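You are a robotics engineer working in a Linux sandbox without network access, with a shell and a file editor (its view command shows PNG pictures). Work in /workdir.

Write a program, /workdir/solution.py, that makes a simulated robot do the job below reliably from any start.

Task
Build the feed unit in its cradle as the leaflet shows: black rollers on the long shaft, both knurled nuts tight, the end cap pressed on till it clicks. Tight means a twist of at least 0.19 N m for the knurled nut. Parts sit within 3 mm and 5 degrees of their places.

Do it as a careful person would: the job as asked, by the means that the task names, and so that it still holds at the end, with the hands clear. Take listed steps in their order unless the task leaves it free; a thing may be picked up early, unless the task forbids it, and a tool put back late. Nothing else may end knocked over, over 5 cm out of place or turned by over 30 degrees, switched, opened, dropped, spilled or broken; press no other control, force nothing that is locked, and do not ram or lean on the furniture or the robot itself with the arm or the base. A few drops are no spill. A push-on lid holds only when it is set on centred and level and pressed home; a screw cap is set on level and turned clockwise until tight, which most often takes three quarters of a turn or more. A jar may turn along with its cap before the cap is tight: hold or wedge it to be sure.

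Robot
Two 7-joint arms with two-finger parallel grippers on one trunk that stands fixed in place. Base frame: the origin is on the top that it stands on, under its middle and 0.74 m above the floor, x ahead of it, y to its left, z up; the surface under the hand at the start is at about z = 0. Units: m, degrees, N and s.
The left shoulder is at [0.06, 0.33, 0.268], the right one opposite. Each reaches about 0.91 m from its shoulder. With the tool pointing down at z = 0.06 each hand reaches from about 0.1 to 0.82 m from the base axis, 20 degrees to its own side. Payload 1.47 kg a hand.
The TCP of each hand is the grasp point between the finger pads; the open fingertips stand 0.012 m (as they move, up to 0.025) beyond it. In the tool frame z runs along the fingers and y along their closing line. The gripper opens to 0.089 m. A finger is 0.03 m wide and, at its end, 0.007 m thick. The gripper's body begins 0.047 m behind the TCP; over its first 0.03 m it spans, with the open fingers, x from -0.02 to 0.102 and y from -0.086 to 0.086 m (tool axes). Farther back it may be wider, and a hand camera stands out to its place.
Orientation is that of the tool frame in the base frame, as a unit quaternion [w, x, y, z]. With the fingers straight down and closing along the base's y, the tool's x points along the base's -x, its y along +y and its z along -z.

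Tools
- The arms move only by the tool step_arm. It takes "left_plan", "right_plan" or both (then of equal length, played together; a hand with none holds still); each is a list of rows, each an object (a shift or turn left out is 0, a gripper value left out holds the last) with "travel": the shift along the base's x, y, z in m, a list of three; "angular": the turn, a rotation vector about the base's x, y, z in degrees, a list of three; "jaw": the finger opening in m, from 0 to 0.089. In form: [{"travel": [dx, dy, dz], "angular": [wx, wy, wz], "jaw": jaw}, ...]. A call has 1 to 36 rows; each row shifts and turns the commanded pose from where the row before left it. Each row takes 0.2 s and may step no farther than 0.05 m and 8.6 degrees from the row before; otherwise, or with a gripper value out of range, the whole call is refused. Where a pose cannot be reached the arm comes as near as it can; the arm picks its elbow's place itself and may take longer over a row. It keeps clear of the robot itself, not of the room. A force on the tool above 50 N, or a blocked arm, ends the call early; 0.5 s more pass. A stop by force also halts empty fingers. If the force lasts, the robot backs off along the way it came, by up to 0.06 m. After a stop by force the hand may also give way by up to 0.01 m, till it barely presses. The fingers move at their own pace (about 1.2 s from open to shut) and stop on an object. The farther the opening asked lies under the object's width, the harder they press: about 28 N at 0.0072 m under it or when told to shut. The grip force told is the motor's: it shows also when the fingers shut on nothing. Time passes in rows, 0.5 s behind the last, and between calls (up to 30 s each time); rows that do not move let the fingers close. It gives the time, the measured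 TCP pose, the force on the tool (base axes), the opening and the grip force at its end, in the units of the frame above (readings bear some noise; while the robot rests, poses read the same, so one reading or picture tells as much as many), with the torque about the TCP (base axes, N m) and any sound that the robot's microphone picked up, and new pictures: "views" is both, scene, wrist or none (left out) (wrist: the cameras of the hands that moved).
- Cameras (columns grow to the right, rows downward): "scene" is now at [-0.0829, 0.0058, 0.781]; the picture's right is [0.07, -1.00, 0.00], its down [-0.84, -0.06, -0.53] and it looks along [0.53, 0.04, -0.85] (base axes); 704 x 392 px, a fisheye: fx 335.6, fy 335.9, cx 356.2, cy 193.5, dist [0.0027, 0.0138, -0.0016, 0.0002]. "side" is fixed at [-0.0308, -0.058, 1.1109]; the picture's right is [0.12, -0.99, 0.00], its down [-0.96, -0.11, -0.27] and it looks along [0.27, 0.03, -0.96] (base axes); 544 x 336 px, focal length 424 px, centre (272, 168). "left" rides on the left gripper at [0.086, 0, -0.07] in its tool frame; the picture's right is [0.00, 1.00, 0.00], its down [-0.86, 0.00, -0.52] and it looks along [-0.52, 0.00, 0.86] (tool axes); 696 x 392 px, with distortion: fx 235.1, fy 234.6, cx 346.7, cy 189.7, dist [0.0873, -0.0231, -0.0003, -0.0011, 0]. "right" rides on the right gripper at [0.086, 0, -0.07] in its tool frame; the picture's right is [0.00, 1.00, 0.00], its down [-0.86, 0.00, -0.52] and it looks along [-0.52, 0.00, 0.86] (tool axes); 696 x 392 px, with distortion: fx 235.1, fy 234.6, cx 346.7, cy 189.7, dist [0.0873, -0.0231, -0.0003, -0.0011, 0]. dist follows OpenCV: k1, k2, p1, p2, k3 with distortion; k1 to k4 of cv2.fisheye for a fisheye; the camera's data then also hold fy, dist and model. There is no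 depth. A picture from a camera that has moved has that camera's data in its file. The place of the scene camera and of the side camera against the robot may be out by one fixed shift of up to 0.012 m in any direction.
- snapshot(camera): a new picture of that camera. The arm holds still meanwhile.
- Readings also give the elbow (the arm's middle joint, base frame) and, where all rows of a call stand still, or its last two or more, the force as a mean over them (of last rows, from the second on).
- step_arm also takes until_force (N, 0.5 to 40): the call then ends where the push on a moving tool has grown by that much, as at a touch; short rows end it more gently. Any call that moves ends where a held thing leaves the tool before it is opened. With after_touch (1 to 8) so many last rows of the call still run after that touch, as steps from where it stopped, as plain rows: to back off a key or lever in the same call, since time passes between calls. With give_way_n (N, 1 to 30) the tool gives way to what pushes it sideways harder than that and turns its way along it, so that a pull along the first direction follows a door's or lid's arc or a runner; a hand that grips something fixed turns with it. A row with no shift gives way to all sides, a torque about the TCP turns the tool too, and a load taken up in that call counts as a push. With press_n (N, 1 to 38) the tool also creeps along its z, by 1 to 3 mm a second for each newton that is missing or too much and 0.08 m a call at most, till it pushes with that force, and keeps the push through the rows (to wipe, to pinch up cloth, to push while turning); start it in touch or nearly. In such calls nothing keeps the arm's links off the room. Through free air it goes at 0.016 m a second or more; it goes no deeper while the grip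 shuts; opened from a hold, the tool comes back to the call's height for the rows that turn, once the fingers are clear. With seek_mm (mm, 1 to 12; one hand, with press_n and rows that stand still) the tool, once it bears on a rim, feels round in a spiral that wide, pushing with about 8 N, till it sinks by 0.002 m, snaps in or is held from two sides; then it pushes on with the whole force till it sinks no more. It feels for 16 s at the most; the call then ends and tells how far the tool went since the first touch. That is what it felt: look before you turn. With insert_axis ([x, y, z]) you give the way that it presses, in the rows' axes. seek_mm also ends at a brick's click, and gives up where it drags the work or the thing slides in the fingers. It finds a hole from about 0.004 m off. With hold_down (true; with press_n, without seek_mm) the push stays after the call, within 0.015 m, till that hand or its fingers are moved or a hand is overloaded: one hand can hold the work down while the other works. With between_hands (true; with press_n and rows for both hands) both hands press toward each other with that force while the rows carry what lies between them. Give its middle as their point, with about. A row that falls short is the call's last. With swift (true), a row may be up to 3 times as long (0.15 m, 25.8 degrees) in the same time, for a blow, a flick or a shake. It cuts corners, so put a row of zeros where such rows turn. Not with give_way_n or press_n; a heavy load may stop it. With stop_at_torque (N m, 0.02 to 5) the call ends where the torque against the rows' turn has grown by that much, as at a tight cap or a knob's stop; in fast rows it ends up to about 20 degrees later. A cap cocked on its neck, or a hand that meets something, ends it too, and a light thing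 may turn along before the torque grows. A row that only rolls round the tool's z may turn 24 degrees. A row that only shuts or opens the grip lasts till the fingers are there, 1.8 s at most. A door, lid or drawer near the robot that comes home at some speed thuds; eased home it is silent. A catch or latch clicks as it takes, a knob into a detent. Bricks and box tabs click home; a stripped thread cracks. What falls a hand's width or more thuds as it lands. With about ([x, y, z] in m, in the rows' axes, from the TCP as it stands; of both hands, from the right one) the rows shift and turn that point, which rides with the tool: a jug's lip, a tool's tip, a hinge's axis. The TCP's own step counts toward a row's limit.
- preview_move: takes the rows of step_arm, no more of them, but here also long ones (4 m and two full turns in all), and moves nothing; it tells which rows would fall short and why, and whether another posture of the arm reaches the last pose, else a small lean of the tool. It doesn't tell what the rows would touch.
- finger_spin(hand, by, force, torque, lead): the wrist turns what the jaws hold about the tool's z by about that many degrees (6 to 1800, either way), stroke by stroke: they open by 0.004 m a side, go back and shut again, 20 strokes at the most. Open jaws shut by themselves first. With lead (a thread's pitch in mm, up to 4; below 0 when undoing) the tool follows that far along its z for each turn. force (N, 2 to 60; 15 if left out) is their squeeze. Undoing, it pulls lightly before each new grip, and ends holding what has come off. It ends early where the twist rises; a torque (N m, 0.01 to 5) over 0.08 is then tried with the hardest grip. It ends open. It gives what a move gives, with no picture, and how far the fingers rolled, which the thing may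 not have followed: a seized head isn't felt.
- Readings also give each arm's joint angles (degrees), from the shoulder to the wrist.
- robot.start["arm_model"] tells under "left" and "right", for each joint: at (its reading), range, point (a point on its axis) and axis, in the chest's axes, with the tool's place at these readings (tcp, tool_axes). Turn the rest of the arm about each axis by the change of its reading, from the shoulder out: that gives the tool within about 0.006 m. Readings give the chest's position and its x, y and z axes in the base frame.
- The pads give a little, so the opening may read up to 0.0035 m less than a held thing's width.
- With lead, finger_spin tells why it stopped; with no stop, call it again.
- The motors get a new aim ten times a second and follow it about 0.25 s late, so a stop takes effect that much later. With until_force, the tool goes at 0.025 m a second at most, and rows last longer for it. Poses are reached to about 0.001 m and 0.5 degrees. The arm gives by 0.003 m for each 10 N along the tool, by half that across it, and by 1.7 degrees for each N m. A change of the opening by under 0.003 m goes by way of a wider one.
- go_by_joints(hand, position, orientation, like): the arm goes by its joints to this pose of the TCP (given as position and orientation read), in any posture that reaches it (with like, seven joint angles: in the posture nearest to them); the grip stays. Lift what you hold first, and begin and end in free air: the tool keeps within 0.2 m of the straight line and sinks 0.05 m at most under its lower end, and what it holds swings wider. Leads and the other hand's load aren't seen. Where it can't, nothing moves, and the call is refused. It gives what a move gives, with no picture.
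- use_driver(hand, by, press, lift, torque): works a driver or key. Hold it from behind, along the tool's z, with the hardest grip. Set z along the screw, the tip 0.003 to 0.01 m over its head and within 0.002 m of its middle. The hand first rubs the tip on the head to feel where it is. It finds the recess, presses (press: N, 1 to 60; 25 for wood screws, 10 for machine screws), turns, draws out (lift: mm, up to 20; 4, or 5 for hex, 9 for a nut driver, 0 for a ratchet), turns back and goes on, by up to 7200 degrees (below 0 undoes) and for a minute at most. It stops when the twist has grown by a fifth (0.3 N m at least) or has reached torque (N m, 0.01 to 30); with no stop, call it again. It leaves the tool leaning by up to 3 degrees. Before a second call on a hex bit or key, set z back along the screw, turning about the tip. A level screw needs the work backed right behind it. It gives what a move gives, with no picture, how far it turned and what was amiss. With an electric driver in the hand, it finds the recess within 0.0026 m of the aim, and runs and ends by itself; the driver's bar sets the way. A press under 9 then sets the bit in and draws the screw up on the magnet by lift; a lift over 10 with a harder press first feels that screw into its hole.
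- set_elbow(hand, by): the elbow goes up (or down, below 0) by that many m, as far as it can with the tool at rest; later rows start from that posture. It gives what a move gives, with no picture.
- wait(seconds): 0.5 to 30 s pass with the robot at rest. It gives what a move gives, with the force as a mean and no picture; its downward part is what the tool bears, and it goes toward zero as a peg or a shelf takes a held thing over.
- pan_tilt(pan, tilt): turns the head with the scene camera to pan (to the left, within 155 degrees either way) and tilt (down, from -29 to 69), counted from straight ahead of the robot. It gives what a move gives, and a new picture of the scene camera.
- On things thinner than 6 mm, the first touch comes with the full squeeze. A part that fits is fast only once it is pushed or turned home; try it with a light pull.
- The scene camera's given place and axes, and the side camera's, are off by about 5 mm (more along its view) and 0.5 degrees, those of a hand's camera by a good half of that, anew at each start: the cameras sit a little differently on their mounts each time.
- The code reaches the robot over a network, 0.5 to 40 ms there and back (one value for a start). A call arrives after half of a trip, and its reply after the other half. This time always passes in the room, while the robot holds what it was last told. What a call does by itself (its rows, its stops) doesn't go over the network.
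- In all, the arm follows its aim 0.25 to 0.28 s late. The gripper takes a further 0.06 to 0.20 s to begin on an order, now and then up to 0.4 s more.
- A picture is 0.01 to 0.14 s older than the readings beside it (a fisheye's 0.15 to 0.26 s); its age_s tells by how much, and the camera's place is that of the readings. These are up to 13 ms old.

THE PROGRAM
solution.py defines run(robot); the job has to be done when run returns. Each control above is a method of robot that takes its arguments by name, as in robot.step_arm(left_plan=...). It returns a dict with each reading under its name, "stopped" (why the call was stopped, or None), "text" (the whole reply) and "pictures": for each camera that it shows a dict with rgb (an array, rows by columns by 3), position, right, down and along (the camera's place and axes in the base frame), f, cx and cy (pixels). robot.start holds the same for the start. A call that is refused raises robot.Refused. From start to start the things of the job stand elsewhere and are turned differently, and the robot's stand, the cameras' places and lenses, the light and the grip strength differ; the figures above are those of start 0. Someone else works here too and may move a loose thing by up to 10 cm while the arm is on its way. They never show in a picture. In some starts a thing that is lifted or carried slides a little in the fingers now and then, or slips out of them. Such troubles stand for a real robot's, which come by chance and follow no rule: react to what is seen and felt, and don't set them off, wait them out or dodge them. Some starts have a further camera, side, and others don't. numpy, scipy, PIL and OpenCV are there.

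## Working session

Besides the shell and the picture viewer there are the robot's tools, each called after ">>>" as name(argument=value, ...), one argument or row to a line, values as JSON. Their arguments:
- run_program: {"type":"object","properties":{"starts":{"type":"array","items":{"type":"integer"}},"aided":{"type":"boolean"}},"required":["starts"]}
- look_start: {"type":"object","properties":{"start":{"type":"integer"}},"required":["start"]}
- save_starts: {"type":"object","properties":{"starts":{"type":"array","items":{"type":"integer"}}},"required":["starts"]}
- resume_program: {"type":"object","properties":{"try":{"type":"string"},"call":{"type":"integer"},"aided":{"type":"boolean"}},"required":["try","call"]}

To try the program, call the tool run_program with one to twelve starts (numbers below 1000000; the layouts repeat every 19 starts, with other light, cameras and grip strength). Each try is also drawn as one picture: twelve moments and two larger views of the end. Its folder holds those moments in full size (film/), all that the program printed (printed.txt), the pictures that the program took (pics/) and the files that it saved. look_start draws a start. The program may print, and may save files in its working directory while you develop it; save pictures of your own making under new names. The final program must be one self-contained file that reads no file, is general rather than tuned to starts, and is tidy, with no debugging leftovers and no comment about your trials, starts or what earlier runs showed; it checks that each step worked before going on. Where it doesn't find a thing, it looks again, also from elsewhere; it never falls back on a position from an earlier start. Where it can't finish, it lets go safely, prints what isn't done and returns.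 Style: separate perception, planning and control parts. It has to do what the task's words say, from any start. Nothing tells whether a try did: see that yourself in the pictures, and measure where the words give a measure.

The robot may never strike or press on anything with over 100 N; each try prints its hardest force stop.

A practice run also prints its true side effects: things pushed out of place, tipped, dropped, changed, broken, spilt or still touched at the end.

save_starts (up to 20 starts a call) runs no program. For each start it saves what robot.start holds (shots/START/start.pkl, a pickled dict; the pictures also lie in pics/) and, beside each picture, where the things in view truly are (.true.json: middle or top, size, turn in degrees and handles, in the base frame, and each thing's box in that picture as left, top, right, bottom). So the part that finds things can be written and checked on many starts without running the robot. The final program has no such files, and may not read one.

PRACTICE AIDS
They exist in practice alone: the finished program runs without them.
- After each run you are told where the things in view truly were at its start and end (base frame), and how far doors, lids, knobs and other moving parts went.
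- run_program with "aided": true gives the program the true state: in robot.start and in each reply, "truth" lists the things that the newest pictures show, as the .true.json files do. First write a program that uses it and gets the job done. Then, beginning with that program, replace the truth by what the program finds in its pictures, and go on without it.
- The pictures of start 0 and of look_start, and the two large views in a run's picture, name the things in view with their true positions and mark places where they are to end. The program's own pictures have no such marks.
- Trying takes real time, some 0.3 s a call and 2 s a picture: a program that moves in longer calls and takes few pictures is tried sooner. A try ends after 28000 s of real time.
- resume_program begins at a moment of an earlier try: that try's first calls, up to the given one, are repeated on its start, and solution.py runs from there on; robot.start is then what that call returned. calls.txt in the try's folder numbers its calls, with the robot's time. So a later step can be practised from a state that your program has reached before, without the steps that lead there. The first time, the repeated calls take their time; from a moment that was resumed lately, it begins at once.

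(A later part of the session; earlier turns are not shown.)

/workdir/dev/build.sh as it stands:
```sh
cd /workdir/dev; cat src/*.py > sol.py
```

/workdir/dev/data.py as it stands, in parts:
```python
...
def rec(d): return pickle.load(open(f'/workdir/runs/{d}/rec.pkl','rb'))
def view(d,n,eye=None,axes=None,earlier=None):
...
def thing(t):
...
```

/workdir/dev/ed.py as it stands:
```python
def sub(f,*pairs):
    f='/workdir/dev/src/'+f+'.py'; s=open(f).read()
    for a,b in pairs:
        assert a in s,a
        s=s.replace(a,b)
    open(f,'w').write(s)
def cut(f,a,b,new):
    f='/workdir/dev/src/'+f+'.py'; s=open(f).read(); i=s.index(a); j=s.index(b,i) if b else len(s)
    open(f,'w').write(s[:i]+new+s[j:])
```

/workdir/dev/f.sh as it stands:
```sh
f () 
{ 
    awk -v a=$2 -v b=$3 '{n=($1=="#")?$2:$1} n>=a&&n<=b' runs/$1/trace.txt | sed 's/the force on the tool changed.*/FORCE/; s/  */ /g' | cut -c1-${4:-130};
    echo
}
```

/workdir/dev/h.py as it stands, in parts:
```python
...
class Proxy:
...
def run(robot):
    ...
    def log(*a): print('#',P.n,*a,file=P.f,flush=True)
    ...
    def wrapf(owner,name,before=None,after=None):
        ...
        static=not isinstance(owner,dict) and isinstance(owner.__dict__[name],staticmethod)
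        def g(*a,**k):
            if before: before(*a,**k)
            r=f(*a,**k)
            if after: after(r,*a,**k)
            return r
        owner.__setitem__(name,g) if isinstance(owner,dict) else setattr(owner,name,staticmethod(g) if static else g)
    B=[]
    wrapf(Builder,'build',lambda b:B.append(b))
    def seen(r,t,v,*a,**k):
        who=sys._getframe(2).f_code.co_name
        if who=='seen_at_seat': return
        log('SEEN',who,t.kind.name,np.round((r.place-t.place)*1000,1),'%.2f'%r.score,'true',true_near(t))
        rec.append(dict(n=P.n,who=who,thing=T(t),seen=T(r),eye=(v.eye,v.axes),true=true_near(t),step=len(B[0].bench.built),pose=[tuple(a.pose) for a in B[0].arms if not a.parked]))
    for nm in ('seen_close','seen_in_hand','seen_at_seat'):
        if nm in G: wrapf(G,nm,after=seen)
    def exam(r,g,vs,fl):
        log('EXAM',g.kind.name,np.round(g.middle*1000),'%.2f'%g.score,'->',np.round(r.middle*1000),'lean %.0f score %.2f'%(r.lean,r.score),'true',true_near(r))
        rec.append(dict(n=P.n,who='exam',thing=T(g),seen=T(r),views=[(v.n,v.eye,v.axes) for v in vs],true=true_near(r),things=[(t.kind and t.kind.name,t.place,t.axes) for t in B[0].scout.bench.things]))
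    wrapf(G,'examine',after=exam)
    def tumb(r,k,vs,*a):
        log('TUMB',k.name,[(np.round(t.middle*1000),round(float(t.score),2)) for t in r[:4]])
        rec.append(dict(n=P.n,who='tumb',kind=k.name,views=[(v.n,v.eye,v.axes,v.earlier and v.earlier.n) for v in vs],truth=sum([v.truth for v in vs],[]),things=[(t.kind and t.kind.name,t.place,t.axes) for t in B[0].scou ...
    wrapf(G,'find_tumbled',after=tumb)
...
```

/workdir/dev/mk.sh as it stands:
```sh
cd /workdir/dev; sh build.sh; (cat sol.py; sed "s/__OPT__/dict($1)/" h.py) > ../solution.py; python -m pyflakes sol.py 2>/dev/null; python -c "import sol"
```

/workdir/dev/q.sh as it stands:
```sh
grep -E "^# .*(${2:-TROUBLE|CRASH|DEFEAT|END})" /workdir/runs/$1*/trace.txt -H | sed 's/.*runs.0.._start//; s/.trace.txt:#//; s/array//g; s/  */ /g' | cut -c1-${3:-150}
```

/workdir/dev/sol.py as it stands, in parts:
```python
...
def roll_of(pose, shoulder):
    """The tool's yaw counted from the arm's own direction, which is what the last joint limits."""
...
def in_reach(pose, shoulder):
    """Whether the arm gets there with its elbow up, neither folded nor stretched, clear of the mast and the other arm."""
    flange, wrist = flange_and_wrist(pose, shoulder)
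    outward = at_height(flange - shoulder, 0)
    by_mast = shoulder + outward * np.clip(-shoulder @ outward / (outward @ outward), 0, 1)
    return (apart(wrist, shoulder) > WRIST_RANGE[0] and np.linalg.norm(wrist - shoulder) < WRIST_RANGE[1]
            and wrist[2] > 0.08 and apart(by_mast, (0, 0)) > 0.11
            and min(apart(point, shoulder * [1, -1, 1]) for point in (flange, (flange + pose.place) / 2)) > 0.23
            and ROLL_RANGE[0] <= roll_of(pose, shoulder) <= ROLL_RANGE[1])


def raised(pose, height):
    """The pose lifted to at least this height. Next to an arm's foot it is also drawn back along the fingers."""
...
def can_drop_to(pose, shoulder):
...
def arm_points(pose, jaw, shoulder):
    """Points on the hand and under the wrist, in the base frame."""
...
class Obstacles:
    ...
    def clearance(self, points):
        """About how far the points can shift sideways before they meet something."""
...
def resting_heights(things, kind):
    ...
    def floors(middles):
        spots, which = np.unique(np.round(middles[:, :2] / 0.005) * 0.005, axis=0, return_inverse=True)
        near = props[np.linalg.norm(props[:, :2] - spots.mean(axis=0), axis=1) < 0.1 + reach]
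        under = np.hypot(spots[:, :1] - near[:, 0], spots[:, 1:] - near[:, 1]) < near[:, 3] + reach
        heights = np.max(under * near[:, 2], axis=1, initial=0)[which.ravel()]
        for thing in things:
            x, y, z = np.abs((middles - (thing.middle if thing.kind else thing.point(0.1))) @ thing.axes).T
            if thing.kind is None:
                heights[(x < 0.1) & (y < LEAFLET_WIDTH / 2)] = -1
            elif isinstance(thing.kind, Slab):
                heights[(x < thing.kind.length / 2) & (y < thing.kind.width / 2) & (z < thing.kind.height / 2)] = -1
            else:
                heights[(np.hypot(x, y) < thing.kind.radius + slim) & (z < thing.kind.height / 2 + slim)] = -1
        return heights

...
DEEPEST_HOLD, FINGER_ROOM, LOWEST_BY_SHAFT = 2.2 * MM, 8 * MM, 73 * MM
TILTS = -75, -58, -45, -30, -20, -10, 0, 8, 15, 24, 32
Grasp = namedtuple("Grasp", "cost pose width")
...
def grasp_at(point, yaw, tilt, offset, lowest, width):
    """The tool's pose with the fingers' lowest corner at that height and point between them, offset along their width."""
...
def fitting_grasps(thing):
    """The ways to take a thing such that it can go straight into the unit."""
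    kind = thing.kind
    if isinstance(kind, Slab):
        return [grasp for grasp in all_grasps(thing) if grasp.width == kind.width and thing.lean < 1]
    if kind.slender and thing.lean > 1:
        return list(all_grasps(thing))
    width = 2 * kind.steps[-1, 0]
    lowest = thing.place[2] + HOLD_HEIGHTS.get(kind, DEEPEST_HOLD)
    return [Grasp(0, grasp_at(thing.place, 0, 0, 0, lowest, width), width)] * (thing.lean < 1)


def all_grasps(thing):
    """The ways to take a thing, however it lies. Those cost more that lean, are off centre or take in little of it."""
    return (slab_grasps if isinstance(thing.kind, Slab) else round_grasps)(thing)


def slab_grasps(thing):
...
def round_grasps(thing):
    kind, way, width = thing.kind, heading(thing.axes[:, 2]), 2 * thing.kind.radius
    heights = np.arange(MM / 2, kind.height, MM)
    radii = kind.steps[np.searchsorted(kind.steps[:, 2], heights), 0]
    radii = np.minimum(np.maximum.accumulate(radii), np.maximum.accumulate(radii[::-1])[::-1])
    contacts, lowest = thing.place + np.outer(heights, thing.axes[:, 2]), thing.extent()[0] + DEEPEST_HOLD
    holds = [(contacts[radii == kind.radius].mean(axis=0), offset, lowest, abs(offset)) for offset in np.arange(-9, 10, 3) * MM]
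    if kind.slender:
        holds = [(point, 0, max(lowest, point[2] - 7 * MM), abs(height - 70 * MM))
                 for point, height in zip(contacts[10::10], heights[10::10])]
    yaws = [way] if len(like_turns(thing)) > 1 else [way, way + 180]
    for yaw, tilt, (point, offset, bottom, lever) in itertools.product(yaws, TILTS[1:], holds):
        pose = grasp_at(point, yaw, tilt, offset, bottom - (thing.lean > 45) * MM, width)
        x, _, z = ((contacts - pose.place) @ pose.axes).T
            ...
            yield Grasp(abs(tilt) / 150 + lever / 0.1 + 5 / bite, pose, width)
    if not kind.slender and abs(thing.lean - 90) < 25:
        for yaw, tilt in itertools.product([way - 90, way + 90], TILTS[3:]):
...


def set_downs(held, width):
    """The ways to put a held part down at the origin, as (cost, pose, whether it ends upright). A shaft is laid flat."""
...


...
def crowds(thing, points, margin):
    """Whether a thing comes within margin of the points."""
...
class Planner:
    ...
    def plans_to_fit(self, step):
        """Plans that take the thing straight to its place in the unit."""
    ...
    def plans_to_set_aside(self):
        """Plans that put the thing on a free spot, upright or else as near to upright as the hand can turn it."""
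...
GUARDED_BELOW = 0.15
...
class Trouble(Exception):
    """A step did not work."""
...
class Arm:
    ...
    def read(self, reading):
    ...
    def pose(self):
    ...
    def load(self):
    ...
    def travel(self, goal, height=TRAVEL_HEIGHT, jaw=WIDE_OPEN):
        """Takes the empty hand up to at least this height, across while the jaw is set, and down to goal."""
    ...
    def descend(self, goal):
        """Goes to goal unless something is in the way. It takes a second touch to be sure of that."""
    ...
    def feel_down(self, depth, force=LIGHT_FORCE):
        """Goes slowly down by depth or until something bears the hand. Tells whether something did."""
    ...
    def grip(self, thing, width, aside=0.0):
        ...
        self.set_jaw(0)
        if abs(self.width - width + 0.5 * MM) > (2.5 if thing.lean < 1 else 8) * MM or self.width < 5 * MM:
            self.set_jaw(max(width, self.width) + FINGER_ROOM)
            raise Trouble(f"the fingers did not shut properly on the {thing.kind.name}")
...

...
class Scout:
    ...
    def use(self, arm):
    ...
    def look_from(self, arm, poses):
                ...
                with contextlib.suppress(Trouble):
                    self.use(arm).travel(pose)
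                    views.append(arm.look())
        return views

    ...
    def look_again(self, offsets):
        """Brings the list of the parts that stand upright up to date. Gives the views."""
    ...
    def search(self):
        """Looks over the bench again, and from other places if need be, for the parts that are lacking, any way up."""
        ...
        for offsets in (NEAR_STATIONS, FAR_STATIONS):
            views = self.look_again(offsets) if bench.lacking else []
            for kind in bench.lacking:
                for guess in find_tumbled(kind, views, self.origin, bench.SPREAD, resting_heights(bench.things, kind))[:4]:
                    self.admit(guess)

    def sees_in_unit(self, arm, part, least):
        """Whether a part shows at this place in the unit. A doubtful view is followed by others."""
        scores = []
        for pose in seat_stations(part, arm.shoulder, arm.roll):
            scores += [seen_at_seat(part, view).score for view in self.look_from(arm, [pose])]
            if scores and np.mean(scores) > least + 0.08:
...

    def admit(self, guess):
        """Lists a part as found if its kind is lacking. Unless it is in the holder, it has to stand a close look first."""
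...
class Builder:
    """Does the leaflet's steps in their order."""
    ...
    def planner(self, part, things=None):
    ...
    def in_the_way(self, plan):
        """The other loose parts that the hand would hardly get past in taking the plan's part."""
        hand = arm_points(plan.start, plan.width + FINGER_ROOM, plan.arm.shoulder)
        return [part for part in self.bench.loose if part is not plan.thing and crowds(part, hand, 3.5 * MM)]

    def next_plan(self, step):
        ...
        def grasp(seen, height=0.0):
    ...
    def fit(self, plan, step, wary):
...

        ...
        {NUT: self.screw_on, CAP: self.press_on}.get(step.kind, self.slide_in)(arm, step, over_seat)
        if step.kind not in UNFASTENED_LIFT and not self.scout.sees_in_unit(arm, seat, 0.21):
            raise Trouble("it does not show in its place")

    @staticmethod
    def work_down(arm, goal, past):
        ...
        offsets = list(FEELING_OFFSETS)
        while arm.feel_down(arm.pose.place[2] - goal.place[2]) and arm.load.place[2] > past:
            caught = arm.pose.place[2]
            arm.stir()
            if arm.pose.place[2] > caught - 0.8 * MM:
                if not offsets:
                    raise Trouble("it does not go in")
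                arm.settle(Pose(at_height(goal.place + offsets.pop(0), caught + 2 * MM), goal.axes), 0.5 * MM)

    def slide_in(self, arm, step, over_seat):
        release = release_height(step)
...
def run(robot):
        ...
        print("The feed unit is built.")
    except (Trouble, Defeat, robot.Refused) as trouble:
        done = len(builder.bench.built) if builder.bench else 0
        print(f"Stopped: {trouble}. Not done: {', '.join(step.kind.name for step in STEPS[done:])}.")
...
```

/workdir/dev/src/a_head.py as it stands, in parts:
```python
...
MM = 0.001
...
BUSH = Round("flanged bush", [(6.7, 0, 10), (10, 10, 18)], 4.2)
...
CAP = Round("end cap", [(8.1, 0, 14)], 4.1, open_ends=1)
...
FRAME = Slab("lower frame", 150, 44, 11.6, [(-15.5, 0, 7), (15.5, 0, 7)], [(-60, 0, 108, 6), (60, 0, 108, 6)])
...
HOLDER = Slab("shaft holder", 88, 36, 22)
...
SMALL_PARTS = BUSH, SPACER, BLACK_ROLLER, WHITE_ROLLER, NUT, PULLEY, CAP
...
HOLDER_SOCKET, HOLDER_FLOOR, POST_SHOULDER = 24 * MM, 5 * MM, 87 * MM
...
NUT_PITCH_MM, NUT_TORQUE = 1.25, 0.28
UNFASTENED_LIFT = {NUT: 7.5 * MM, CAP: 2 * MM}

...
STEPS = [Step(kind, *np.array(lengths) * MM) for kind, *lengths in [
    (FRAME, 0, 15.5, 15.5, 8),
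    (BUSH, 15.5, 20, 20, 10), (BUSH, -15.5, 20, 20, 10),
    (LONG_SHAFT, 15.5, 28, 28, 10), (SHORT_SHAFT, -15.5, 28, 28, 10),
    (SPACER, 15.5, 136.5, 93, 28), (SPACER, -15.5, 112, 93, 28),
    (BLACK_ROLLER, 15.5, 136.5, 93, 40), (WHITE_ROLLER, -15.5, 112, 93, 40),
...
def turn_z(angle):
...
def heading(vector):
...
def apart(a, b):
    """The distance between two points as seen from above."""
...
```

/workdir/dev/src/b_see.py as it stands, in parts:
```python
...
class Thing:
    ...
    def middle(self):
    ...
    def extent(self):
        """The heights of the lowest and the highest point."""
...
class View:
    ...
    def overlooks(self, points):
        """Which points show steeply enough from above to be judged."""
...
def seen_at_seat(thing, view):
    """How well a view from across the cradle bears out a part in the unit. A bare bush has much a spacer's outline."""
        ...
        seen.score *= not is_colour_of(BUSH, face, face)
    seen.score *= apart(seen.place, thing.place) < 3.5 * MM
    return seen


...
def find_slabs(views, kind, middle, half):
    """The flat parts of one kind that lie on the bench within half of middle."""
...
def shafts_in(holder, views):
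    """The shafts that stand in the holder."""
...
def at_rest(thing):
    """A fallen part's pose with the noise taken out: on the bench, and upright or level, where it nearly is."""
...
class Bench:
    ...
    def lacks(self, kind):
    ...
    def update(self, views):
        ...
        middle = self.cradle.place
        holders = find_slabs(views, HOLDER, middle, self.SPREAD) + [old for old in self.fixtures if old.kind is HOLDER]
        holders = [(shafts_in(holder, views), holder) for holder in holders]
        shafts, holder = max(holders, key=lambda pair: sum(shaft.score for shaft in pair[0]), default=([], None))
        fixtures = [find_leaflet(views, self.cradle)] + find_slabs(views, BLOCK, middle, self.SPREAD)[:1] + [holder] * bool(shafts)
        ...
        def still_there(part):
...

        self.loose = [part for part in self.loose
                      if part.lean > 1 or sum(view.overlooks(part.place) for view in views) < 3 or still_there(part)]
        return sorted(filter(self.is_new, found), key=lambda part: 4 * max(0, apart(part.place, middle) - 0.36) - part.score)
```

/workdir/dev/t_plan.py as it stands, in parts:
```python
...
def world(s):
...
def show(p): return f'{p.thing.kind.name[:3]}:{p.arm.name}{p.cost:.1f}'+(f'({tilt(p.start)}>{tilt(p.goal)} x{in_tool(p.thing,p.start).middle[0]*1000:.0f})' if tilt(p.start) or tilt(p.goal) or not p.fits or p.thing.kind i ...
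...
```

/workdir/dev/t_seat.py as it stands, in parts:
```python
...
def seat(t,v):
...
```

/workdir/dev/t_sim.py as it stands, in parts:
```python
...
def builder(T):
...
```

```bash
cd /workdir/dev; python - <<'E'
from ed import *
cut('c_plan','    if not kind.slender and abs(thing.lean - 90) < 25:','def set_downs(','''

def skewed_grasps(thing):
    """Makeshift ways to take a lying part that is hard to get at: with the fingers at an angle to its axis."""
    kind = thing.kind
    points = [thing.point(up=up) for up in np.arange(0.02, kind.height - 0.015, 0.02)] if kind.slender else [thing.middle]
    skews = (20, 40) if kind.slender else (20, 45, 70, 90)
    for point, skew, way, back, tilt in itertools.product(points, skews, (1, -1), (0, 180), TILTS[3:]):
        cos, sin, _ = turn_z(skew)[:, 0]
        width = 2 * kind.radius * np.hypot(cos, sin * thing.axes[2, 2]) + (0.04 / cos if kind.slender else kind.height) * sin
        yaw, lowest = heading(thing.axes[:, 2]) + way * skew + back, thing.extent()[0] + DEEPEST_HOLD - MM
        yield Grasp(1 + 3 * (skew < 90) + sin * cos + abs(tilt) / 50, grasp_at(point, yaw, tilt, 0, lowest, width), width)


''')
sub('c_plan',("""    return (slab_grasps if isinstance(thing.kind, Slab) else round_grasps)(thing)
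""","""    if isinstance(thing.kind, Slab):
        return slab_grasps(thing)
    return itertools.chain(round_grasps(thing), skewed_grasps(thing) if abs(thing.lean - 90) < 25 else [])
"""),("return list(all_grasps(thing))","return list(round_grasps(thing))"),
("for grasp in all_grasps(thing) if grasp.width == kind.width","for grasp in slab_grasps(thing) if grasp.width == kind.width"),
("apart(by_mast, (0, 0)) > 0.11\n","apart(by_mast, (0, 0)) > 0.11 + 0.08 * (1 + pose.axes[2, 2]) ** 2\n"))
sub('d_act',("""        if abs(self.width - width + 0.5 * MM) > (2.5 if thing.lean < 1 else 8) * MM or self.width < 5 * MM:
""","""        least, most = (width - 3 * MM, width + 2 * MM) if thing.lean < 1 else (5 * MM, width + FINGER_ROOM)
        if not least < self.width < most:
"""),
("""        while arm.feel_down(arm.pose.place[2] - goal.place[2]) and arm.load.place[2] > past:
            caught = arm.pose.place[2]
""","""        arm.feel_down(arm.pose.place[2] - goal.place[2])
        while arm.load.place[2] > past:
            caught = arm.pose.place[2]
"""),
("""caught + 2 * MM), goal.axes), 0.5 * MM)
""","""caught + 2 * MM), goal.axes), 0.5 * MM)
            arm.feel_down(arm.pose.place[2] - goal.place[2])
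"""))
sub('b_see',("""        holders = find_slabs(views, HOLDER, middle, self.SPREAD) + [old for old in self.fixtures if old.kind is HOLDER]
        holders = [(shafts_in(holder, views), holder) for holder in holders]
""","""        holders = find_slabs(views, HOLDER, middle, self.SPREAD) + [old for old in self.fixtures if old.kind is HOLDER]
        holders = [(shafts_in(holder, views), holder) for holder in filter(self.is_new, holders)]
"""),
("""    seen.score *= apart(seen.place, thing.place) < 3.5 * MM
    return seen
""","""    return (seen.score - LIKENESS_OF_SEAT.get(kind, 0)) * (apart(seen.place, thing.place) < 3.5 * MM)
"""))
sub('d_act',("seen_at_seat(part, view).score","seen_at_seat(part, view)"))
sub('a_head',("UNFASTENED_LIFT =","LIKENESS_OF_SEAT = {FRAME: 0.16, BUSH: 0.09, CAP: 0.08}  # how much of a part's outline its empty place has too\nUNFASTENED_LIFT ="))
E
sh build.sh; (OMP_NUM_THREADS=1 timeout 550 python t_sim.py 024_start62:645 022_start41:9999 > /tmp/a.txt 2>&1 & OMP_NUM_THREADS=1 timeout 550 python t_sim.py 024_start60:738 024_start57:322 > /tmp/b.txt 2>&1; wait); cat /tmp/a.txt /tmp/b.txt; sh q.sh 024_start60 "TAKE|TROUBLE|EXAM|DROP|PREV" 230 | awk '$2>560 && $2<745'
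```

```text
024_start62:645 t12 [sho:R5.6(24>24 x-25) h147/20>133/20 1s] sho:R1.2(0>-90 x-20) h156/16>131/21 1s;
022_start41:9999 t12 [lon:R5.8(32>32 x-34) h216/13>216/13 0s] lon:R1.4(8>-82 x-37) h142/13>123/17 1s;
024_start60:738 t4 bla:R0.6;
024_start57:322 t5 lon:L1.4(8>-82 x-7) h136/14>75/17 1s;
60 562 DROP black roller 12 18
60 564 TROUBLE the black roller slipped out of the fingers
60 617 PREVIEW left hand would fall short: row 10, 11, 12, 13, 14, 15, 16, 17, 18 (row 10: the arm would meet the other arm; short by 0.002 m and 8.0 degrees; another posture of the arm reaches the last pose)
60 617 TROUBLE the left hand did not get to [ 0.26 -0.21 0.1 ] (out of reach)
60 618 PREVIEW left hand would fall short: row 10, 11, 12, 13, 14, 15, 16, 17, 18, 19, 20, 21, 22, 23, 24, 25, 26, 27, 28, 29, 30, 31 (row 10: the arm would meet the other arm; short by 0.003 m and 8.0 degrees; anot
60 618 TROUBLE the left hand did not get to [ 0.23 -0.22 0.09] (out of reach)
60 635 EXAM black roller [ 268. -284. 14.] 0.26 -> [ 269. -284. 15.] lean 91 score 0.27 true [ 0.3 0.5 -0.4 90. ]
60 635 TAKE 7 black roller right fit cost 0.5 [ 182. -566. 0.] lean 0 tilt 0 0 roll 263 266 t 1035.9
60 660 TAKE 8 white roller right fit cost 0.5 [ 466. -599. 0.] lean 0 tilt 0 0 roll 254 252 t 1082.3
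60 683 TAKE 9 spacer sleeve right fit cost 0.6 [180. -67. 0.] lean 0 tilt 0 0 roll 245 246 t 1118.9
60 712 TAKE 10 spacer sleeve right fit cost 0.6 [ 252. -582. 0.] lean 0 tilt 0 0 roll 253 252 t 1165.7
60 738 TROUBLE no hand can take it where it is
```

```bash
cd /workdir/dev; OMP_NUM_THREADS=1 timeout 550 python t_sim.py 024_start60:802; sh q.sh 024_start72 "TAKE|TROUBLE|EXAM|DROP|PREV" 170 | awk '$2<470';  sh q.sh 024_start67 "TAKE|TROUBLE|EXAM|DROP|PREV|SURV|SEARCH" 150 | awk '$2<290 || $2>790'
```

```text
024_start60:802 t4 NOPLAN black roller no hand can take it where it is
72 83 TAKE 0 white roller right aside cost 0.9 [ 271. -368. 0.] lean 0 tilt 8 8 roll 180 185 t 100.3
72 91 TROUBLE the white roller is no longer where it was
72 135 PREVIEW left hand would fall short: row 12, 13, 14 (row 12: the arm would meet the other arm; short by 0.013 m and 0.0 degrees; another posture of the arm reaches 
72 135 TROUBLE the left hand did not get to [ 0.23 -0.26 0.08] (out of reach)
72 162 EXAM white roller [ 209. -360. 10.] 0.67 -> [ 209. -359. 10.] lean 178 score 0.47 true [-0. 0.1 0.3 0. ]
72 162 TAKE 0 white roller right aside cost 1.0 [ 218. -302. 0.] lean 0 tilt 15 15 roll 180 173 t 228.9
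72 176 TAKE 0 belt pulley right aside cost 0.9 [343. -60. 0.] lean 0 tilt 0 0 roll 136 171 t 251.9
72 190 TAKE 0 spacer sleeve right aside cost 1.2 [ 84. -129. 0.] lean 0 tilt 8 8 roll 177 185 t 272.6
72 205 TAKE 0 black roller right aside cost 0.7 [ 174. -135. 0.] lean 0 tilt 0 0 roll 190 195 t 297.2
72 219 TAKE 0 spacer sleeve right aside cost 1.4 [ 213. -256. 0.] lean 0 tilt 15 15 roll 164 161 t 317.4
72 232 TAKE 0 spacer sleeve right aside cost 1.8 [ 37. -219. 0.] lean 0 tilt 32 32 roll 130 85 t 338.7
72 245 TAKE 0 white roller right aside cost 1.2 [ 209. -359. 0.] lean 0 tilt -20 -20 roll 31 120 t 361.9
72 261 TAKE 0 short shaft right aside cost 2.5 [342. 176. 5.] lean 0 tilt 32 -58 roll 110 204 t 387.8
72 283 PREVIEW right hand would fall short: row 30 (row 30: joint 1 at its end (1 is at the shoulder); short by 0.045 m and 8.0 degrees; another posture of the arm reache
72 283 TROUBLE the right hand did not get to [ 0.09 -0.68 0.35] (out of reach)
72 311 EXAM short shaft [153. 83. 13.] 0.43 -> [154. 81. 5.] lean 90 score 0.32 true [-0.2 1.6 -0.3 90. ]
72 311 TAKE 0 lower frame right fit cost 1.2 [413. 154. 0.] lean 0 tilt 8 8 roll 198 220 t 487.8
72 326 DROP lower frame 11 14
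72 328 TROUBLE the lower frame slipped out of the fingers
72 402 EXAM lower frame [289. -43. 21.] 0.34 -> [288. -43. 20.] lean 5 score 0.47 true [ 0.2 -0.1 -0.3 5. ]
72 402 TAKE 0 lower frame left aside cost 1.3 [289. -43. 14.] lean 5 tilt -3 0 roll 327 260 t 648.4
72 431 EXAM lower frame [434. 186. 7.] 0.38 -> [435. 186. 6.] lean 1 score 0.53 true [ 0. 0.7 -0.5 0. ]
72 431 TAKE 0 lower frame left fit cost 1.1 [435. 186. 0.] lean 0 tilt 0 0 roll 82 153 t 713.9
72 465 TAKE 1 flanged bush left fit cost 0.5 [378. 24. 0.] lean 0 tilt 0 0 roll 184 181 t 762.7
67 136 SURVEY [321.37 -24.39 0. ] 90.06 19 [([-1.8 , 1.81, 0.86, 5.87, 4.35, -0.87]), ([ 3.31, 3.12, -4.95, -4.17, 1.55, -2.58])]
67 136 TAKE 0 flanged bush left aside cost 1.3 [191. 214. 0.] lean 0 tilt 15 15 roll 181 183 t 168.5
67 159 TAKE 0 belt pulley left aside cost 1.1 [ 252. -220. 0.] lean 0 tilt 0 0 roll 280 246 t 211.0
67 164 TROUBLE the belt pulley is no longer where it was
67 164 SEARCH ['spacer sleeve', 'belt pulley']
67 219 EXAM belt pulley [ 321. -224. 7.] 0.56 -> [ 320. -224. 7.] lean 175 score 0.42 true None
67 231 EXAM spacer sleeve [117. 25. 6.] 0.46 -> [117. 26. 6.] lean 1 score 0.35 true [ 0.5 -0.5 0.2 0. ]
67 231 TAKE 0 end cap right aside cost 1.4 [ 169. -355. 0.] lean 0 tilt 32 32 roll 192 192 t 315.6
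67 245 TAKE 0 spacer sleeve right aside cost 1.3 [117. 26. 0.] lean 0 tilt 8 8 roll 108 50 t 345.1
67 260 TAKE 0 lower frame right fit cost 1.1 [439. 147. 0.] lean 0 tilt 8 8 roll 106 40 t 368.3
67 284 TAKE 1 flanged bush right fit cost 0.5 [181. 97. 0.] lean 0 tilt 0 0 roll 76 69 t 399.3
67 808 TAKE 17 knurled nut left fit cost 0.5 [187. -68. 0.] lean 0 tilt 0 0 roll 152 148 t 1414.1
67 833 TROUBLE it has come off its post
67 849 SEARCH ['knurled nut']
67 907 EXAM knurled nut [160. -37. 7.] 0.40 -> [158. -37. 7.] lean 179 score 0.30 true None
67 907 TAKE 17 knurled nut right aside cost 15.7 [158. -37. 14.] lean 180 tilt 24 -58 roll 194 222 t 1556.2
67 937 EXAM knurled nut [ 400. -203. 21.] 0.47 -> [ 401. -208. 14.] lean 86 score 0.31 true None
67 937 TAKE 17 knurled nut right aside cost 1.4 [ 397. -214. 13.] lean 90 tilt 24 -58 roll 217 221 t 1610.0
67 968 EXAM knurled nut [ 402. -205. 8.] 0.32 -> [ 401. -205. 7.] lean 3 score 0.38 true None
67 968 TAKE 17 knurled nut right fit cost 0.5 [ 401. -205. 0.] lean 0 tilt 0 0 roll 260 257 t 1661.5
67 992 TAKE 18 belt pulley right fit cost 0.4 [ 320. -224. 0.] lean 0 tilt 0 0 roll 208 209 t 1852.7
67 1014 TAKE 19 end cap right fit cost 0.6 [202. 16. 0.] lean 0 tilt 0 0 roll 152 149 t 1884.5
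```

```bash
cd /workdir; bash -c '. dev/f.sh; f 024_start67 817 834 190'; cd dev; cat t_plan.py | head -40; cat > x5.py <<'E'
from t_sim import *
r=[r for r in rec('024_start60') if r['who']=='exam' and r['n']<=802][-1]
t=at_rest(thing(r['seen'])); b=builder([thing(x) for x in r['things']]+[t]); print(t.middle,t.axes[:,2])
P=b.planner(t); import collections; C=collections.Counter()
for g in all_grasps(t):
    for a in b.arms:
        ok=can_drop_to(g.pose,a.shoulder); room=P.obstacles.clearance(arm_points(g.pose,g.width+FINGER_ROOM,a.shoulder))
        C[a.name,ok,room>0]+=1
        if room and a.name=='right': C['roll',round(roll_of(g.pose,a.shoulder)/10)*10,tilt(g.pose),ok]+=1
print(C)
E
OMP_NUM_THREADS=1 python x5.py | sed 's/np.//g'
```

```text
818 1428.7 step l 14 [320.8 -85.5 172.1] [-0.3, -0.3, -0.6] 0.026 
820 snapshot {'camera': 'left'}
# 820 SEEN fit knurled nut [0.1 0.8 0. ] 0.53 true None
821 1431.1 step l 1 {'until_force': 6} [321.5 -83.8 152.7] [-0.6, -0.1, -2.0] 0.026 
822 1431.8 step l 1 [321.6 -83.6 149. ] [-0.2, -0.3, -0.4] 0.026 
823 1432.5 step l 1 [321.6 -83.7 149.3] [-0.4, 0.3, -0.2] 0.026 
824 1433.3 step l 1 [321.9 -85. 149.3] [0.6, 0.2, -1.2] 0.026 
825 1434.0 step l 1 [321.2 -83.4 149. ] [0.1, -0.6, 0.1] 0.026 
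826 1434.7 step l 1 [321.6 -84.5 148.9] [0.7, -0.1, -0.1] 0.026 
827 1435.4 step l 1 [321.2 -83.2 148.7] [0.7, 0.4, 0.9] 0.026 
828 1437.7 step l 14 {'until_force': 2.8} [321.5 -83.7 141.6] [1.3, -2.2, -3.7] 0.026 FORCE
# 828 DOWN [ 0.11 0.27 112.9 ] True
829 1457.9 fing l 0 {'hand': 'left', 'by': 1080, 'lead': 1.25, 'torque': 0.28} [319.5 -81.7 141.4] [0.6, -0.2, -0.1] 0.0 the grip shut on nothing 130.0
830 1458.6 step l 1 [320.1 -81.5 157.8] [0.4, -0.5, -0.1] 0.0 
831 1459.7 step l 1 [319.2 -81.8 157.8] [-0.1, -0.1, 0.0] 0.018 
832 1463.6 step l 17 {'until_force': 6} [319.8 -82. 138.5] [-0.4, -0.1, 0.0] 0.018 
# 832 DOWN [319.8 -82. 138.5] False
833 1464.4 step l 1 [319.4 -81.1 157.4] [0.0, -0.5, 1.6] 0.018 
# 833 TROUBLE it has come off its post

from sol import *
from data import *
import time,sys,types
N={k.name:k for k in [*SMALL_PARTS,FRAME,PLATE,CRADLE,HOLDER,BLOCK]}; N[None]=None
def world(s):
    T=[Thing(N[n],p,a,sc) for n,p,a,sc in pickle.load(open(f'world{s}.pkl','rb'))]
    cr=[t for t in T if t.kind is CRADLE][0]
    T=[t for t in T if (t.kind is not HOLDER or apart(t.place,cr.place+[.07,.275,0])<.01) and t.place[1]-cr.place[1]<.39]
    H=[t for t in T if t.kind is HOLDER][0]
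    T+=[Thing(LONG_SHAFT,H.place+[0,0.024,0.005]),Thing(SHORT_SHAFT,H.place+[0,-0.024,0.005])]
    if cr.axes[1,0]<0: cr.axes=turn_z(180)@cr.axes
    return T,cr
def mkarms(): return [types.SimpleNamespace(name=n,shoulder=np.array([.06,y,.268]),parked=n=='R',roll=180,failed_poses=[]) for n,y in (('R',-.33),('L',.33))]
tilt=lambda p: round(np.degrees(np.arcsin(np.clip(-p.axes[2,0],-1,1))))
def show(p): return f'{p.thing.kind.name[:3]}:{p.arm.name}{p.cost:.1f}'+(f'({tilt(p.start)}>{tilt(p.goal)} x{in_tool(p.thing,p.start).middle[0]*1000:.0f})' if tilt(p.start) or tilt(p.goal) or not p.fits or p.thing.kind is FRAME else '')
if __name__=='__main__':
  for s in map(int,sys.argv[1:]):
    T,cr=world(s); arms=mkarms(); loose=[t for t in T if t.kind in {st.kind for st in STEPS}]; out=[]; t0=time.time()
    unit_=[Thing(st.kind,cr.point(st.along,0,st.seat),cr.axes) for st in STEPS]
    def use(p):
        for a in arms: a.parked=a is not p.arm
        p.arm.roll=roll_of(p.goal,p.arm.shoulder); T.remove(p.thing); loose.remove(p.thing)
    def aside(t,obst):
        P=Planner(t,obst,cr,arms).plans_to_set_aside()
        if not P: out.append(f'NOASIDE {t.kind.name}'); return
        p=min(P,key=lambda p:p.cost); use(p); n=from_tool(in_tool(t,p.start),p.goal); n=Thing(t.kind,at_height(n.middle,0),n.axes if isinstance(t.kind,Slab) else np.eye(3)); T.append(n); loose.append(n); out.append('['+show(p)+f']')
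    for i,st in enumerate(STEPS):
        if i<2:
            for t in list(loose):
                if t.kind in SMALL_PARTS:
                    pl=Planner(t,[o for o in T if o not in loose]+unit_[:max(k for k,x in enumerate(STEPS) if x.kind is t.kind)],cr,arms)
                    if not pl.is_handy(): aside(t,T)
        P=[p for t in loose if t.kind is st.kind for p in Planner(t,T,cr,arms).plans_to_fit(st)]
        if not P:
            for t in [t for t in loose if t.kind is st.kind][:1]: aside(t,T)
            P=[p for t in loose if t.kind is st.kind for p in Planner(t,T,cr,arms).plans_to_fit(st)]
        if not P: out.append('NOPLAN '+st.kind.name+str(sum(t.kind is st.kind for t in loose)))
        else:
            p=min(P,key=lambda p:p.cost); use(p)
            if p.cost>1.6 or tilt(p.start) or i==0: out.append(show(p))
[ 0.27 -0.28  0.01] [ 0.4  -0.92  0.  ]
Counter({('L', False_, False): 227, ('R', False_, False): 149, ('R', True_, False): 113, ('L', True_, False): 29, ('L', False_, True_): 6})
```

```bash
cd /workdir/dev; python - <<'E'
from ed import *
cut('c_plan','def skewed_grasps(','def set_downs(','''def skewed_grasps(thing):
    """Makeshift ways to take a lying part that is hard to get at: at an angle to its axis, off centre or high up."""
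    kind, lowest = thing.kind, thing.extent()[0] + DEEPEST_HOLD - MM
    skews, holds = (0, 25, 65, 90), itertools.product([thing.middle], (0, 9.5 * MM, -9.5 * MM), (lowest, thing.middle[2] - 4 * MM))
    if kind.slender:
        skews, holds = (20, 40), [(thing.point(up=up), 0, lowest) for up in np.arange(0.02, kind.height - 0.015, 0.02)]
    turns = {(way * skew + back) % 360 for skew in skews for way in (1, -1) for back in (0, 180)}
    for (point, offset, bottom), turn, tilt in itertools.product(holds, turns, TILTS[3:]):
        cos, sin, _ = abs(turn_z(turn)[:, 0])
        width = 2 * kind.radius * np.hypot(cos, sin * thing.axes[2, 2]) + (0.04 / cos if kind.slender else kind.height) * sin
        yield Grasp(1 + 8 * sin * cos + abs(tilt) / 50 + abs(offset) / 0.02 + (bottom > lowest),
                    grasp_at(point, heading(thing.axes[:, 2]) + turn, tilt, offset, bottom, width), width)


''')
sub('d_act',('''"""The other loose parts that the hand would hardly get past in taking the plan's part."""''','''"""The other small parts that the hand would hardly get past in taking the plan's part."""'''),
("""        return [part for part in self.bench.loose if part is not plan.thing and crowds(part, hand, 3.5 * MM)]""",
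"""        return [part for part in self.bench.loose
                if part is not plan.thing and part.kind in SMALL_PARTS and crowds(part, hand, 3.5 * MM)]"""))
E
sh build.sh;  (OMP_NUM_THREADS=1 timeout 550 python t_sim.py 024_start60:802 0 3 > /tmp/a.txt 2>&1 & OMP_NUM_THREADS=1 timeout 550 python t_sim.py 15 16 > /tmp/b.txt 2>&1; wait); cat /tmp/a.txt /tmp/b.txt
```

```text
024_start60:802 t6 [bla:R3.8(32>-58 x0)] bla:R0.5;
0 t12 [bla:R1.1(24>24 x9)] [fla:L1.2(8>8 x1)] [spa:R1.3(8>8 x9)] low:L1.4(0>0 x-12) h123/14>67/16 1s; lon:L0.4 h132/15>44/19 0s; sho:L0.5 h153/15>68/18 0s;
3 t34 [bla:R0.9(8>8 x-0)] [end:R0.9(0>0 x-0)] [knu:R1.2(15>15 x7)] [spa:R1.2(8>8 x9)] [low:R2.1(-20>-20 x-22) h36/12>36/12 0s] low:R1.2(0>0 x-6) h36/14>36/14 0s; fla:R0.5 h121/7>54/11 0s; fla:R0.5 h101/11>54/12 0s; lon:R0.4 h132/16>44/19 0s; sho:R0.5 h153/15>68/16 0s;
15 t13 [whi:R0.9(8>8 x-0)] [whi:R1.0(15>15 x0)] [bel:R0.9(0>0 x0)] [spa:R1.2(8>8 x9)] [bla:R0.9(0>0 x-6)] [spa:R1.3(15>15 x9)] [spa:R1.9(32>32 x9) h99/20>72/19 1s] low:L3.9(0>0 x-16) h64/14>64/14 0s; fla:L0.5 h121/7>101/10 0s; fla:L0.5 h121/7>57/11 0s; lon:L0.4 h132/16>44/17 0s; sho:L0.5 h153/15>68/18 0s;
16 t11 [spa:R1.4(8>8 x9)] [end:R1.4(-30>-30 x-9)] low:R2.1(0>0 x-14) h32/5>32/5 0s; fla:R0.5 h121/5>101/9 0s; fla:R0.5 h132/14>77/15 0s; lon:L0.5 h132/15>44/19 0s; sho:L0.5 h153/15>68/18 0s;
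```

```bash
cd /workdir; ls -d runs/*start15 runs/*start34 runs/*start53; sh dev/q.sh 022_start53 "TAKE|TROUBLE" 150 | awk '$2>140 && $2<230'; cd dev; cat > x5.py <<'E'
from t_sim import *
b=builder(world(15)[0]); f=[t for t in b.bench.loose if t.kind is FRAME][0]
P=b.planner(f)
for p in sorted(P.plans_to_fit(STEPS[0]),key=lambda p:p.cost)[:3]+sorted(P.plans_to_set_aside(),key=lambda p:p.cost)[:1]:
    hand=arm_points(p.start,p.width+FINGER_ROOM,p.arm.shoulder)
    print(show(p),p.width,[[t.kind and t.kind.name for t in b.bench.things if t is not f and crowds(t,hand,m*MM)] for m in (1,2,4)])
E
OMP_NUM_THREADS=1 python x5.py
```

```text
runs/009_start34
runs/013_start15
runs/015_start15
runs/022_start53
runs/023_start53
53 153 TAKE 0 spacer sleeve right aside cost 1.4 [ 84.3 -128.3 0. ] lean 0 tilt 8 8 roll 177 177 t 298.1
53 165 TAKE 0 spacer sleeve right aside cost 1.9 [ 36.6 -218. 0. ] lean 0 tilt 32 32 roll 149 144 t 321.9
53 178 TAKE 0 spacer sleeve right aside cost 1.6 [ 212.4 -256. 0. ] lean 0 tilt 15 15 roll 194 222 t 347.6
53 190 TAKE 0 lower frame right fit cost 2.3 [413.1 154.3 0. ] lean 0 tilt -10 -10 roll 197 217 t 370.1
53 216 TAKE 1 flanged bush right fit cost 0.5 [378.4 23.7 0. ] lean 0 tilt 0 0 roll 202 208 t 410.2
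53 225 TROUBLE the flanged bush slipped out of the fingers
low:L3.7(0>0 x-16) 0.044 [[], ['short shaft'], ['short shaft']]
low:L3.8(0>0 x-16) 0.044 [[], ['short shaft'], ['short shaft']]
```

```bash
cd /workdir; cat > dev/t_fit.py <<'E'
import re,glob,sys,numpy as np
n=0
for f in sorted(glob.glob('/workdir/runs/%s*/trace.txt'%sys.argv[1])):
    if '024_start75' in f: continue
    for l in open(f):
        m=re.match(r'# (\d+) SEEN fit (.*?) \[(.*?)\] (\S+) true (.*)',l)
        if m:
            n+=1; sh=np.array(m[3].split(),float); t=np.zeros(4) if m[5]=='None' else np.array(m[5].strip('[]').split(),float)
            if np.linalg.norm(t[:3])>25: t*=0
            if np.hypot(*sh[:2])>2.8 or np.linalg.norm(t[:3])>2.2 or 2<t[3]<178: print(f.split('/')[3],m[1],m[2],sh[:2],m[4],t)
print(n)
E
python dev/t_fit.py '02[1-4]' | sed 's/  */ /g'
```

```text
021_start39 216 long shaft [-0.2 3.1] 0.34 [0.2 0.4 0.1 0. ]
021_start39 447 top plate [-0.1 2.3] 0.35 [-0.1 0.2 -2.2 0. ]
021_start39 620 knurled nut [-0.1 3.7] 0.30 [0. 0. 0. 0.]
021_start52 178 flanged bush [-1.1 -3.9] 0.24 [-0.2 -0.5 0.9 1. ]
022_start45 292 long shaft [ 2. -0.1] 0.22 [ 0. 0.4 -22.2 0. ]
022_start55 205 lower frame [-1.2 -0.1] 0.27 [ 0.5 2.5 -5. 2. ]
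022_start55 519 short shaft [-1.1 3.7] 0.34 [ 0.6 -1.4 -3.2 0. ]
024_start57 140 lower frame [ 1.1 -0.7] 0.29 [ 0.7 -1.7 -2.9 2. ]
024_start57 199 flanged bush [-2.8 -1. ] 0.22 [-0.5 -0.4 0.3 0. ]
024_start57 302 long shaft [4.9 2.6] 0.29 [ 0.1 -0.1 -0. 0. ]
024_start60 228 lower frame [0. 5.8] 0.21 [-0.4 1.8 0.8 0. ]
024_start62 515 short shaft [-5.9 4.7] 0.38 [-1.7 1.8 -0.3 4. ]
024_start63 679 top plate [0.7 6. ] 0.23 [-0.1 0.3 -4.8 0. ]
024_start64 239 short shaft [-0.1 4.2] 0.30 [0.4 1.5 0. 3. ]
024_start65 160 lower frame [2.1 2.6] 0.29 [1. 3.1 0.3 1. ]
024_start72 531 long shaft [0.7 0.8] 0.32 [ 2. 1.2 -0.7 1. ]
024_start73 186 flanged bush [-2. -4.9] 0.20 [0.1 0.2 0. 0. ]
451
```

```bash
cd /workdir/dev; python - <<'E'
from ed import *
sub('d_act',('''"""The other small parts that the hand would hardly get past in taking the plan's part."""''','''"""The other parts that the hand would hardly get past in taking the plan's part. Shafts are moved reluctantly."""'''),
("""if part is not plan.thing and part.kind in SMALL_PARTS and crowds(part, hand, 3.5 * MM)]""",
"""if part is not plan.thing and (plan.cost > 4.5 or not part.kind.slender) and crowds(part, hand, 3.5 * MM)]"""),
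("""        if step.kind not in UNFASTENED_LIFT and not self.scout.sees_in_unit(arm, seat, 0.21):
            raise Trouble("it does not show in its place")
""","""        if step.kind not in UNFASTENED_LIFT:
            self.confirm(arm, seat)

    def confirm(self, arm, seat):
        \"\"\"Checks that a part that was felt to go in shows in its place, or at least nowhere else.\"\"\"
        for _ in range(2):
            if self.scout.sees_in_unit(arm, seat, 0.21):
                return
            self.scout.search()
            if not self.bench.lacks(seat.kind):
                raise Trouble("it has not stayed in its place")
        print(f"The {seat.kind.name} was felt to go in, but does not show clearly.")
"""),
("""    except (Trouble, Defeat, robot.Refused) as trouble:
        done""","""    except Exception as trouble:
        done"""))
s=open('h.py').read()
s=s.replace("""    wrapf(Builder,'build',lambda b:B.append(b))
""","""    wrapf(Builder,'build',lambda b:B.append(b))
    _build=Builder.build
    def build(b):
        try: _build(b)
        except (Trouble,Defeat,robot.Refused): raise
        except Exception: log('CRASH',' | '.join(l.strip() for l in traceback.format_exc().splitlines() if 'File' in l and ', in g' not in l or 'Error' in l)[-700:]); raise
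    Builder.build=build
""")
open('h.py','w').write(s)
E
sh q.sh 024_start64 "TAKE|TROUBLE|EXAM" 130 | awk '$2>1020' | head -20; sh q.sh 024_start66 "TAKE|TROUBLE|EXAM|TUMB" 170 | awk '$2>530' | grep -v "fit cost 0\.[45]"
```

```text
64 1026 TROUBLE it does not sit home
64 1028 TROUBLE the flanged bush slipped out of the fingers
64 1077 TROUBLE the right hand did not get to [ 0.38 -0.27 0.08] (stopped in row 20 (right hand): the force on the tool passed its
64 1096 TROUBLE the left hand did not get to [ 0.42 -0.24 0.09] (stopped in row 19 (left hand): the force on the tool passed its l
64 1096 EXAM flanged bush [ 386. -273. 9.] 0.32 -> [ 386. -272. 10.] lean 72 score 0.38 true [-0.8 0.1 -1.3 72. ]
64 1096 TAKE 14 flanged bush left aside cost 1.4 [ 383. -280. 6.] lean 72 tilt 15 -58 roll 310 121 t 1785.9
64 1100 TROUBLE the left hand did not get to [ 0.39 -0.26 0.06] (stopped in row 1 (left hand): the force on the tool changed by as
64 1100 TAKE 14 flanged bush right aside cost 1.4 [ 383. -280. 6.] lean 72 tilt 15 -58 roll 238 238 t 1798.8
64 1109 TROUBLE the right hand did not get to [ 0.39 -0.26 0.06] (stopped in row 1 (right hand): the force on the tool changed by 
64 1109 TAKE 14 flanged bush right aside cost 2.3 [ 383. -280. 6.] lean 72 tilt 15 -58 roll 238 238 t 1824.5
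64 1113 TROUBLE the right hand did not get to [ 0.39 -0.26 0.06] (stopped in row 1 (right hand): the force on the tool changed by 
64 1113 TAKE 14 flanged bush right aside cost 2.3 [ 383. -280. 6.] lean 72 tilt -30 32 roll 58 58 t 1835.2
64 1117 TROUBLE the right hand did not get to [ 0.39 -0.26 0.06] (stopped in row 1 (right hand): the force on the tool changed by 
64 1117 TAKE 14 flanged bush left aside cost 2.3 [ 383. -280. 6.] lean 72 tilt -20 32 roll 131 301 t 1850.2
64 1131 TROUBLE the left hand did not get to [ 0.39 -0.26 0.03] (stopped in row 1 (left hand): the force on the tool changed by as
64 1131 TAKE 14 flanged bush left aside cost 2.4 [ 383. -280. 6.] lean 72 tilt 15 -58 roll 310 121 t 1880.3
64 1158 EXAM flanged bush [ 402. -305. 8.] 0.50 -> [ 402. -305. 9.] lean 1 score 0.53 true [-0.4 -0. -0.5 0. ]
64 1158 TAKE 14 flanged bush right fit cost 0.8 [ 402. -305. 0.] lean 0 tilt 0 0 roll 226 230 t 1933.5
64 1261 TROUBLE it does not go in
66 544 TROUBLE the top plate slipped out of the fingers
66 589 TUMB top plate [(([ 422., -268., 13.]), 0.27), (([ 527., -187., 24.]), 0.12), (([ 323., -225., 22.]), 0.1), (([ -24., -500., 24.]), 0.09)]
66 603 EXAM top plate [ 422. -268. 13.] 0.27 -> [ 422. -268. 13.] lean 6 score 0.56 true [ 0.4 0.1 -0.1 6. ]
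66 603 TAKE 13 top plate right aside cost 0.6 [ 421. -268. 8.] lean 6 tilt 5 0 roll 193 226 t 871.5
66 633 EXAM top plate [ 423. -365. 5.] 0.75 -> [ 423. -365. 5.] lean 0 score 0.57 true [ 0.7 0.2 -0.1 0. ]
66 665 TAKE 14 flanged bush right fit cost 0.6 [194. -99. 0.] lean 0 tilt 0 0 roll 280 275 t 970.7
66 696 TAKE 15 flanged bush right fit cost 0.7 [221. 150. 0.] lean 0 tilt 0 0 roll 29 61 t 1010.4
66 822 TAKE 19 end cap right fit cost 0.7 [ 505. -374. 0.] lean 0 tilt 0 0 roll 136 135 t 1509.9
66 836 TROUBLE the end cap slipped out of the fingers
66 908 EXAM end cap [ -2. -487. 7.] 0.32 -> [ -12. -482. 8.] lean 177 score 0.47 true None
66 908 TAKE 19 end cap right aside cost 14.3 [ -12. -482. 14.] lean 180 tilt -58 32 roll 255 257 t 1624.7
66 909 TROUBLE the right hand did not get to [-0.02 -0.47 0.15] (out of reach)
66 909 TAKE 19 end cap right aside cost 14.3 [ -12. -482. 14.] lean 180 tilt -58 32 roll 85 85 t 1624.7
66 941 EXAM end cap [ 262. -507. 15.] 0.59 -> [ 262. -510. 9.] lean 94 score 0.38 true None
66 941 TAKE 19 end cap right aside cost 1.4 [ 256. -514. 8.] lean 90 tilt 8 -58 roll 260 244 t 1671.2
66 972 EXAM end cap [ 261. -506. 10.] 0.54 -> [ 257. -507. 7.] lean 1 score 0.49 true None
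66 972 TAKE 19 end cap right fit cost 0.6 [ 257. -507. 0.] lean 0 tilt 0 0 roll 302 305 t 1716.9
```

```bash
cd /workdir/dev; python - <<'E'
from ed import *
sub('d_act',("""            views = self.look_again(offsets) if bench.lacking else []
""","""            views = self.look_again(offsets)
"""),
("""                    self.admit(guess)

""","""                    self.admit(guess)
            if not bench.lacking:
                break

"""),
("""                    self.use(arm).travel(pose)
""","""                    self.use(arm).travel(raised(pose, GUARDED_BELOW))
                    if pose.place[2] < GUARDED_BELOW:
                        arm.descend(pose)
"""))
sub('b_see',("""        self.loose = [part for part in self.loose
                      if part.lean > 1 or sum(view.overlooks(part.place) for view in views) < 3 or still_there(part)]
""","""        self.loose = [part for part in self.loose if part.lean > 1 or part.place[2] > HOLDER_FLOOR + MM
                      or sum(view.overlooks(part.place) for view in views) < 3 or still_there(part)]
"""))
E
sh mk.sh "drops=2,among=[0,0,2,3,4,5,8,12,13,15,17,18,19]"
```

```text
(no output)
```

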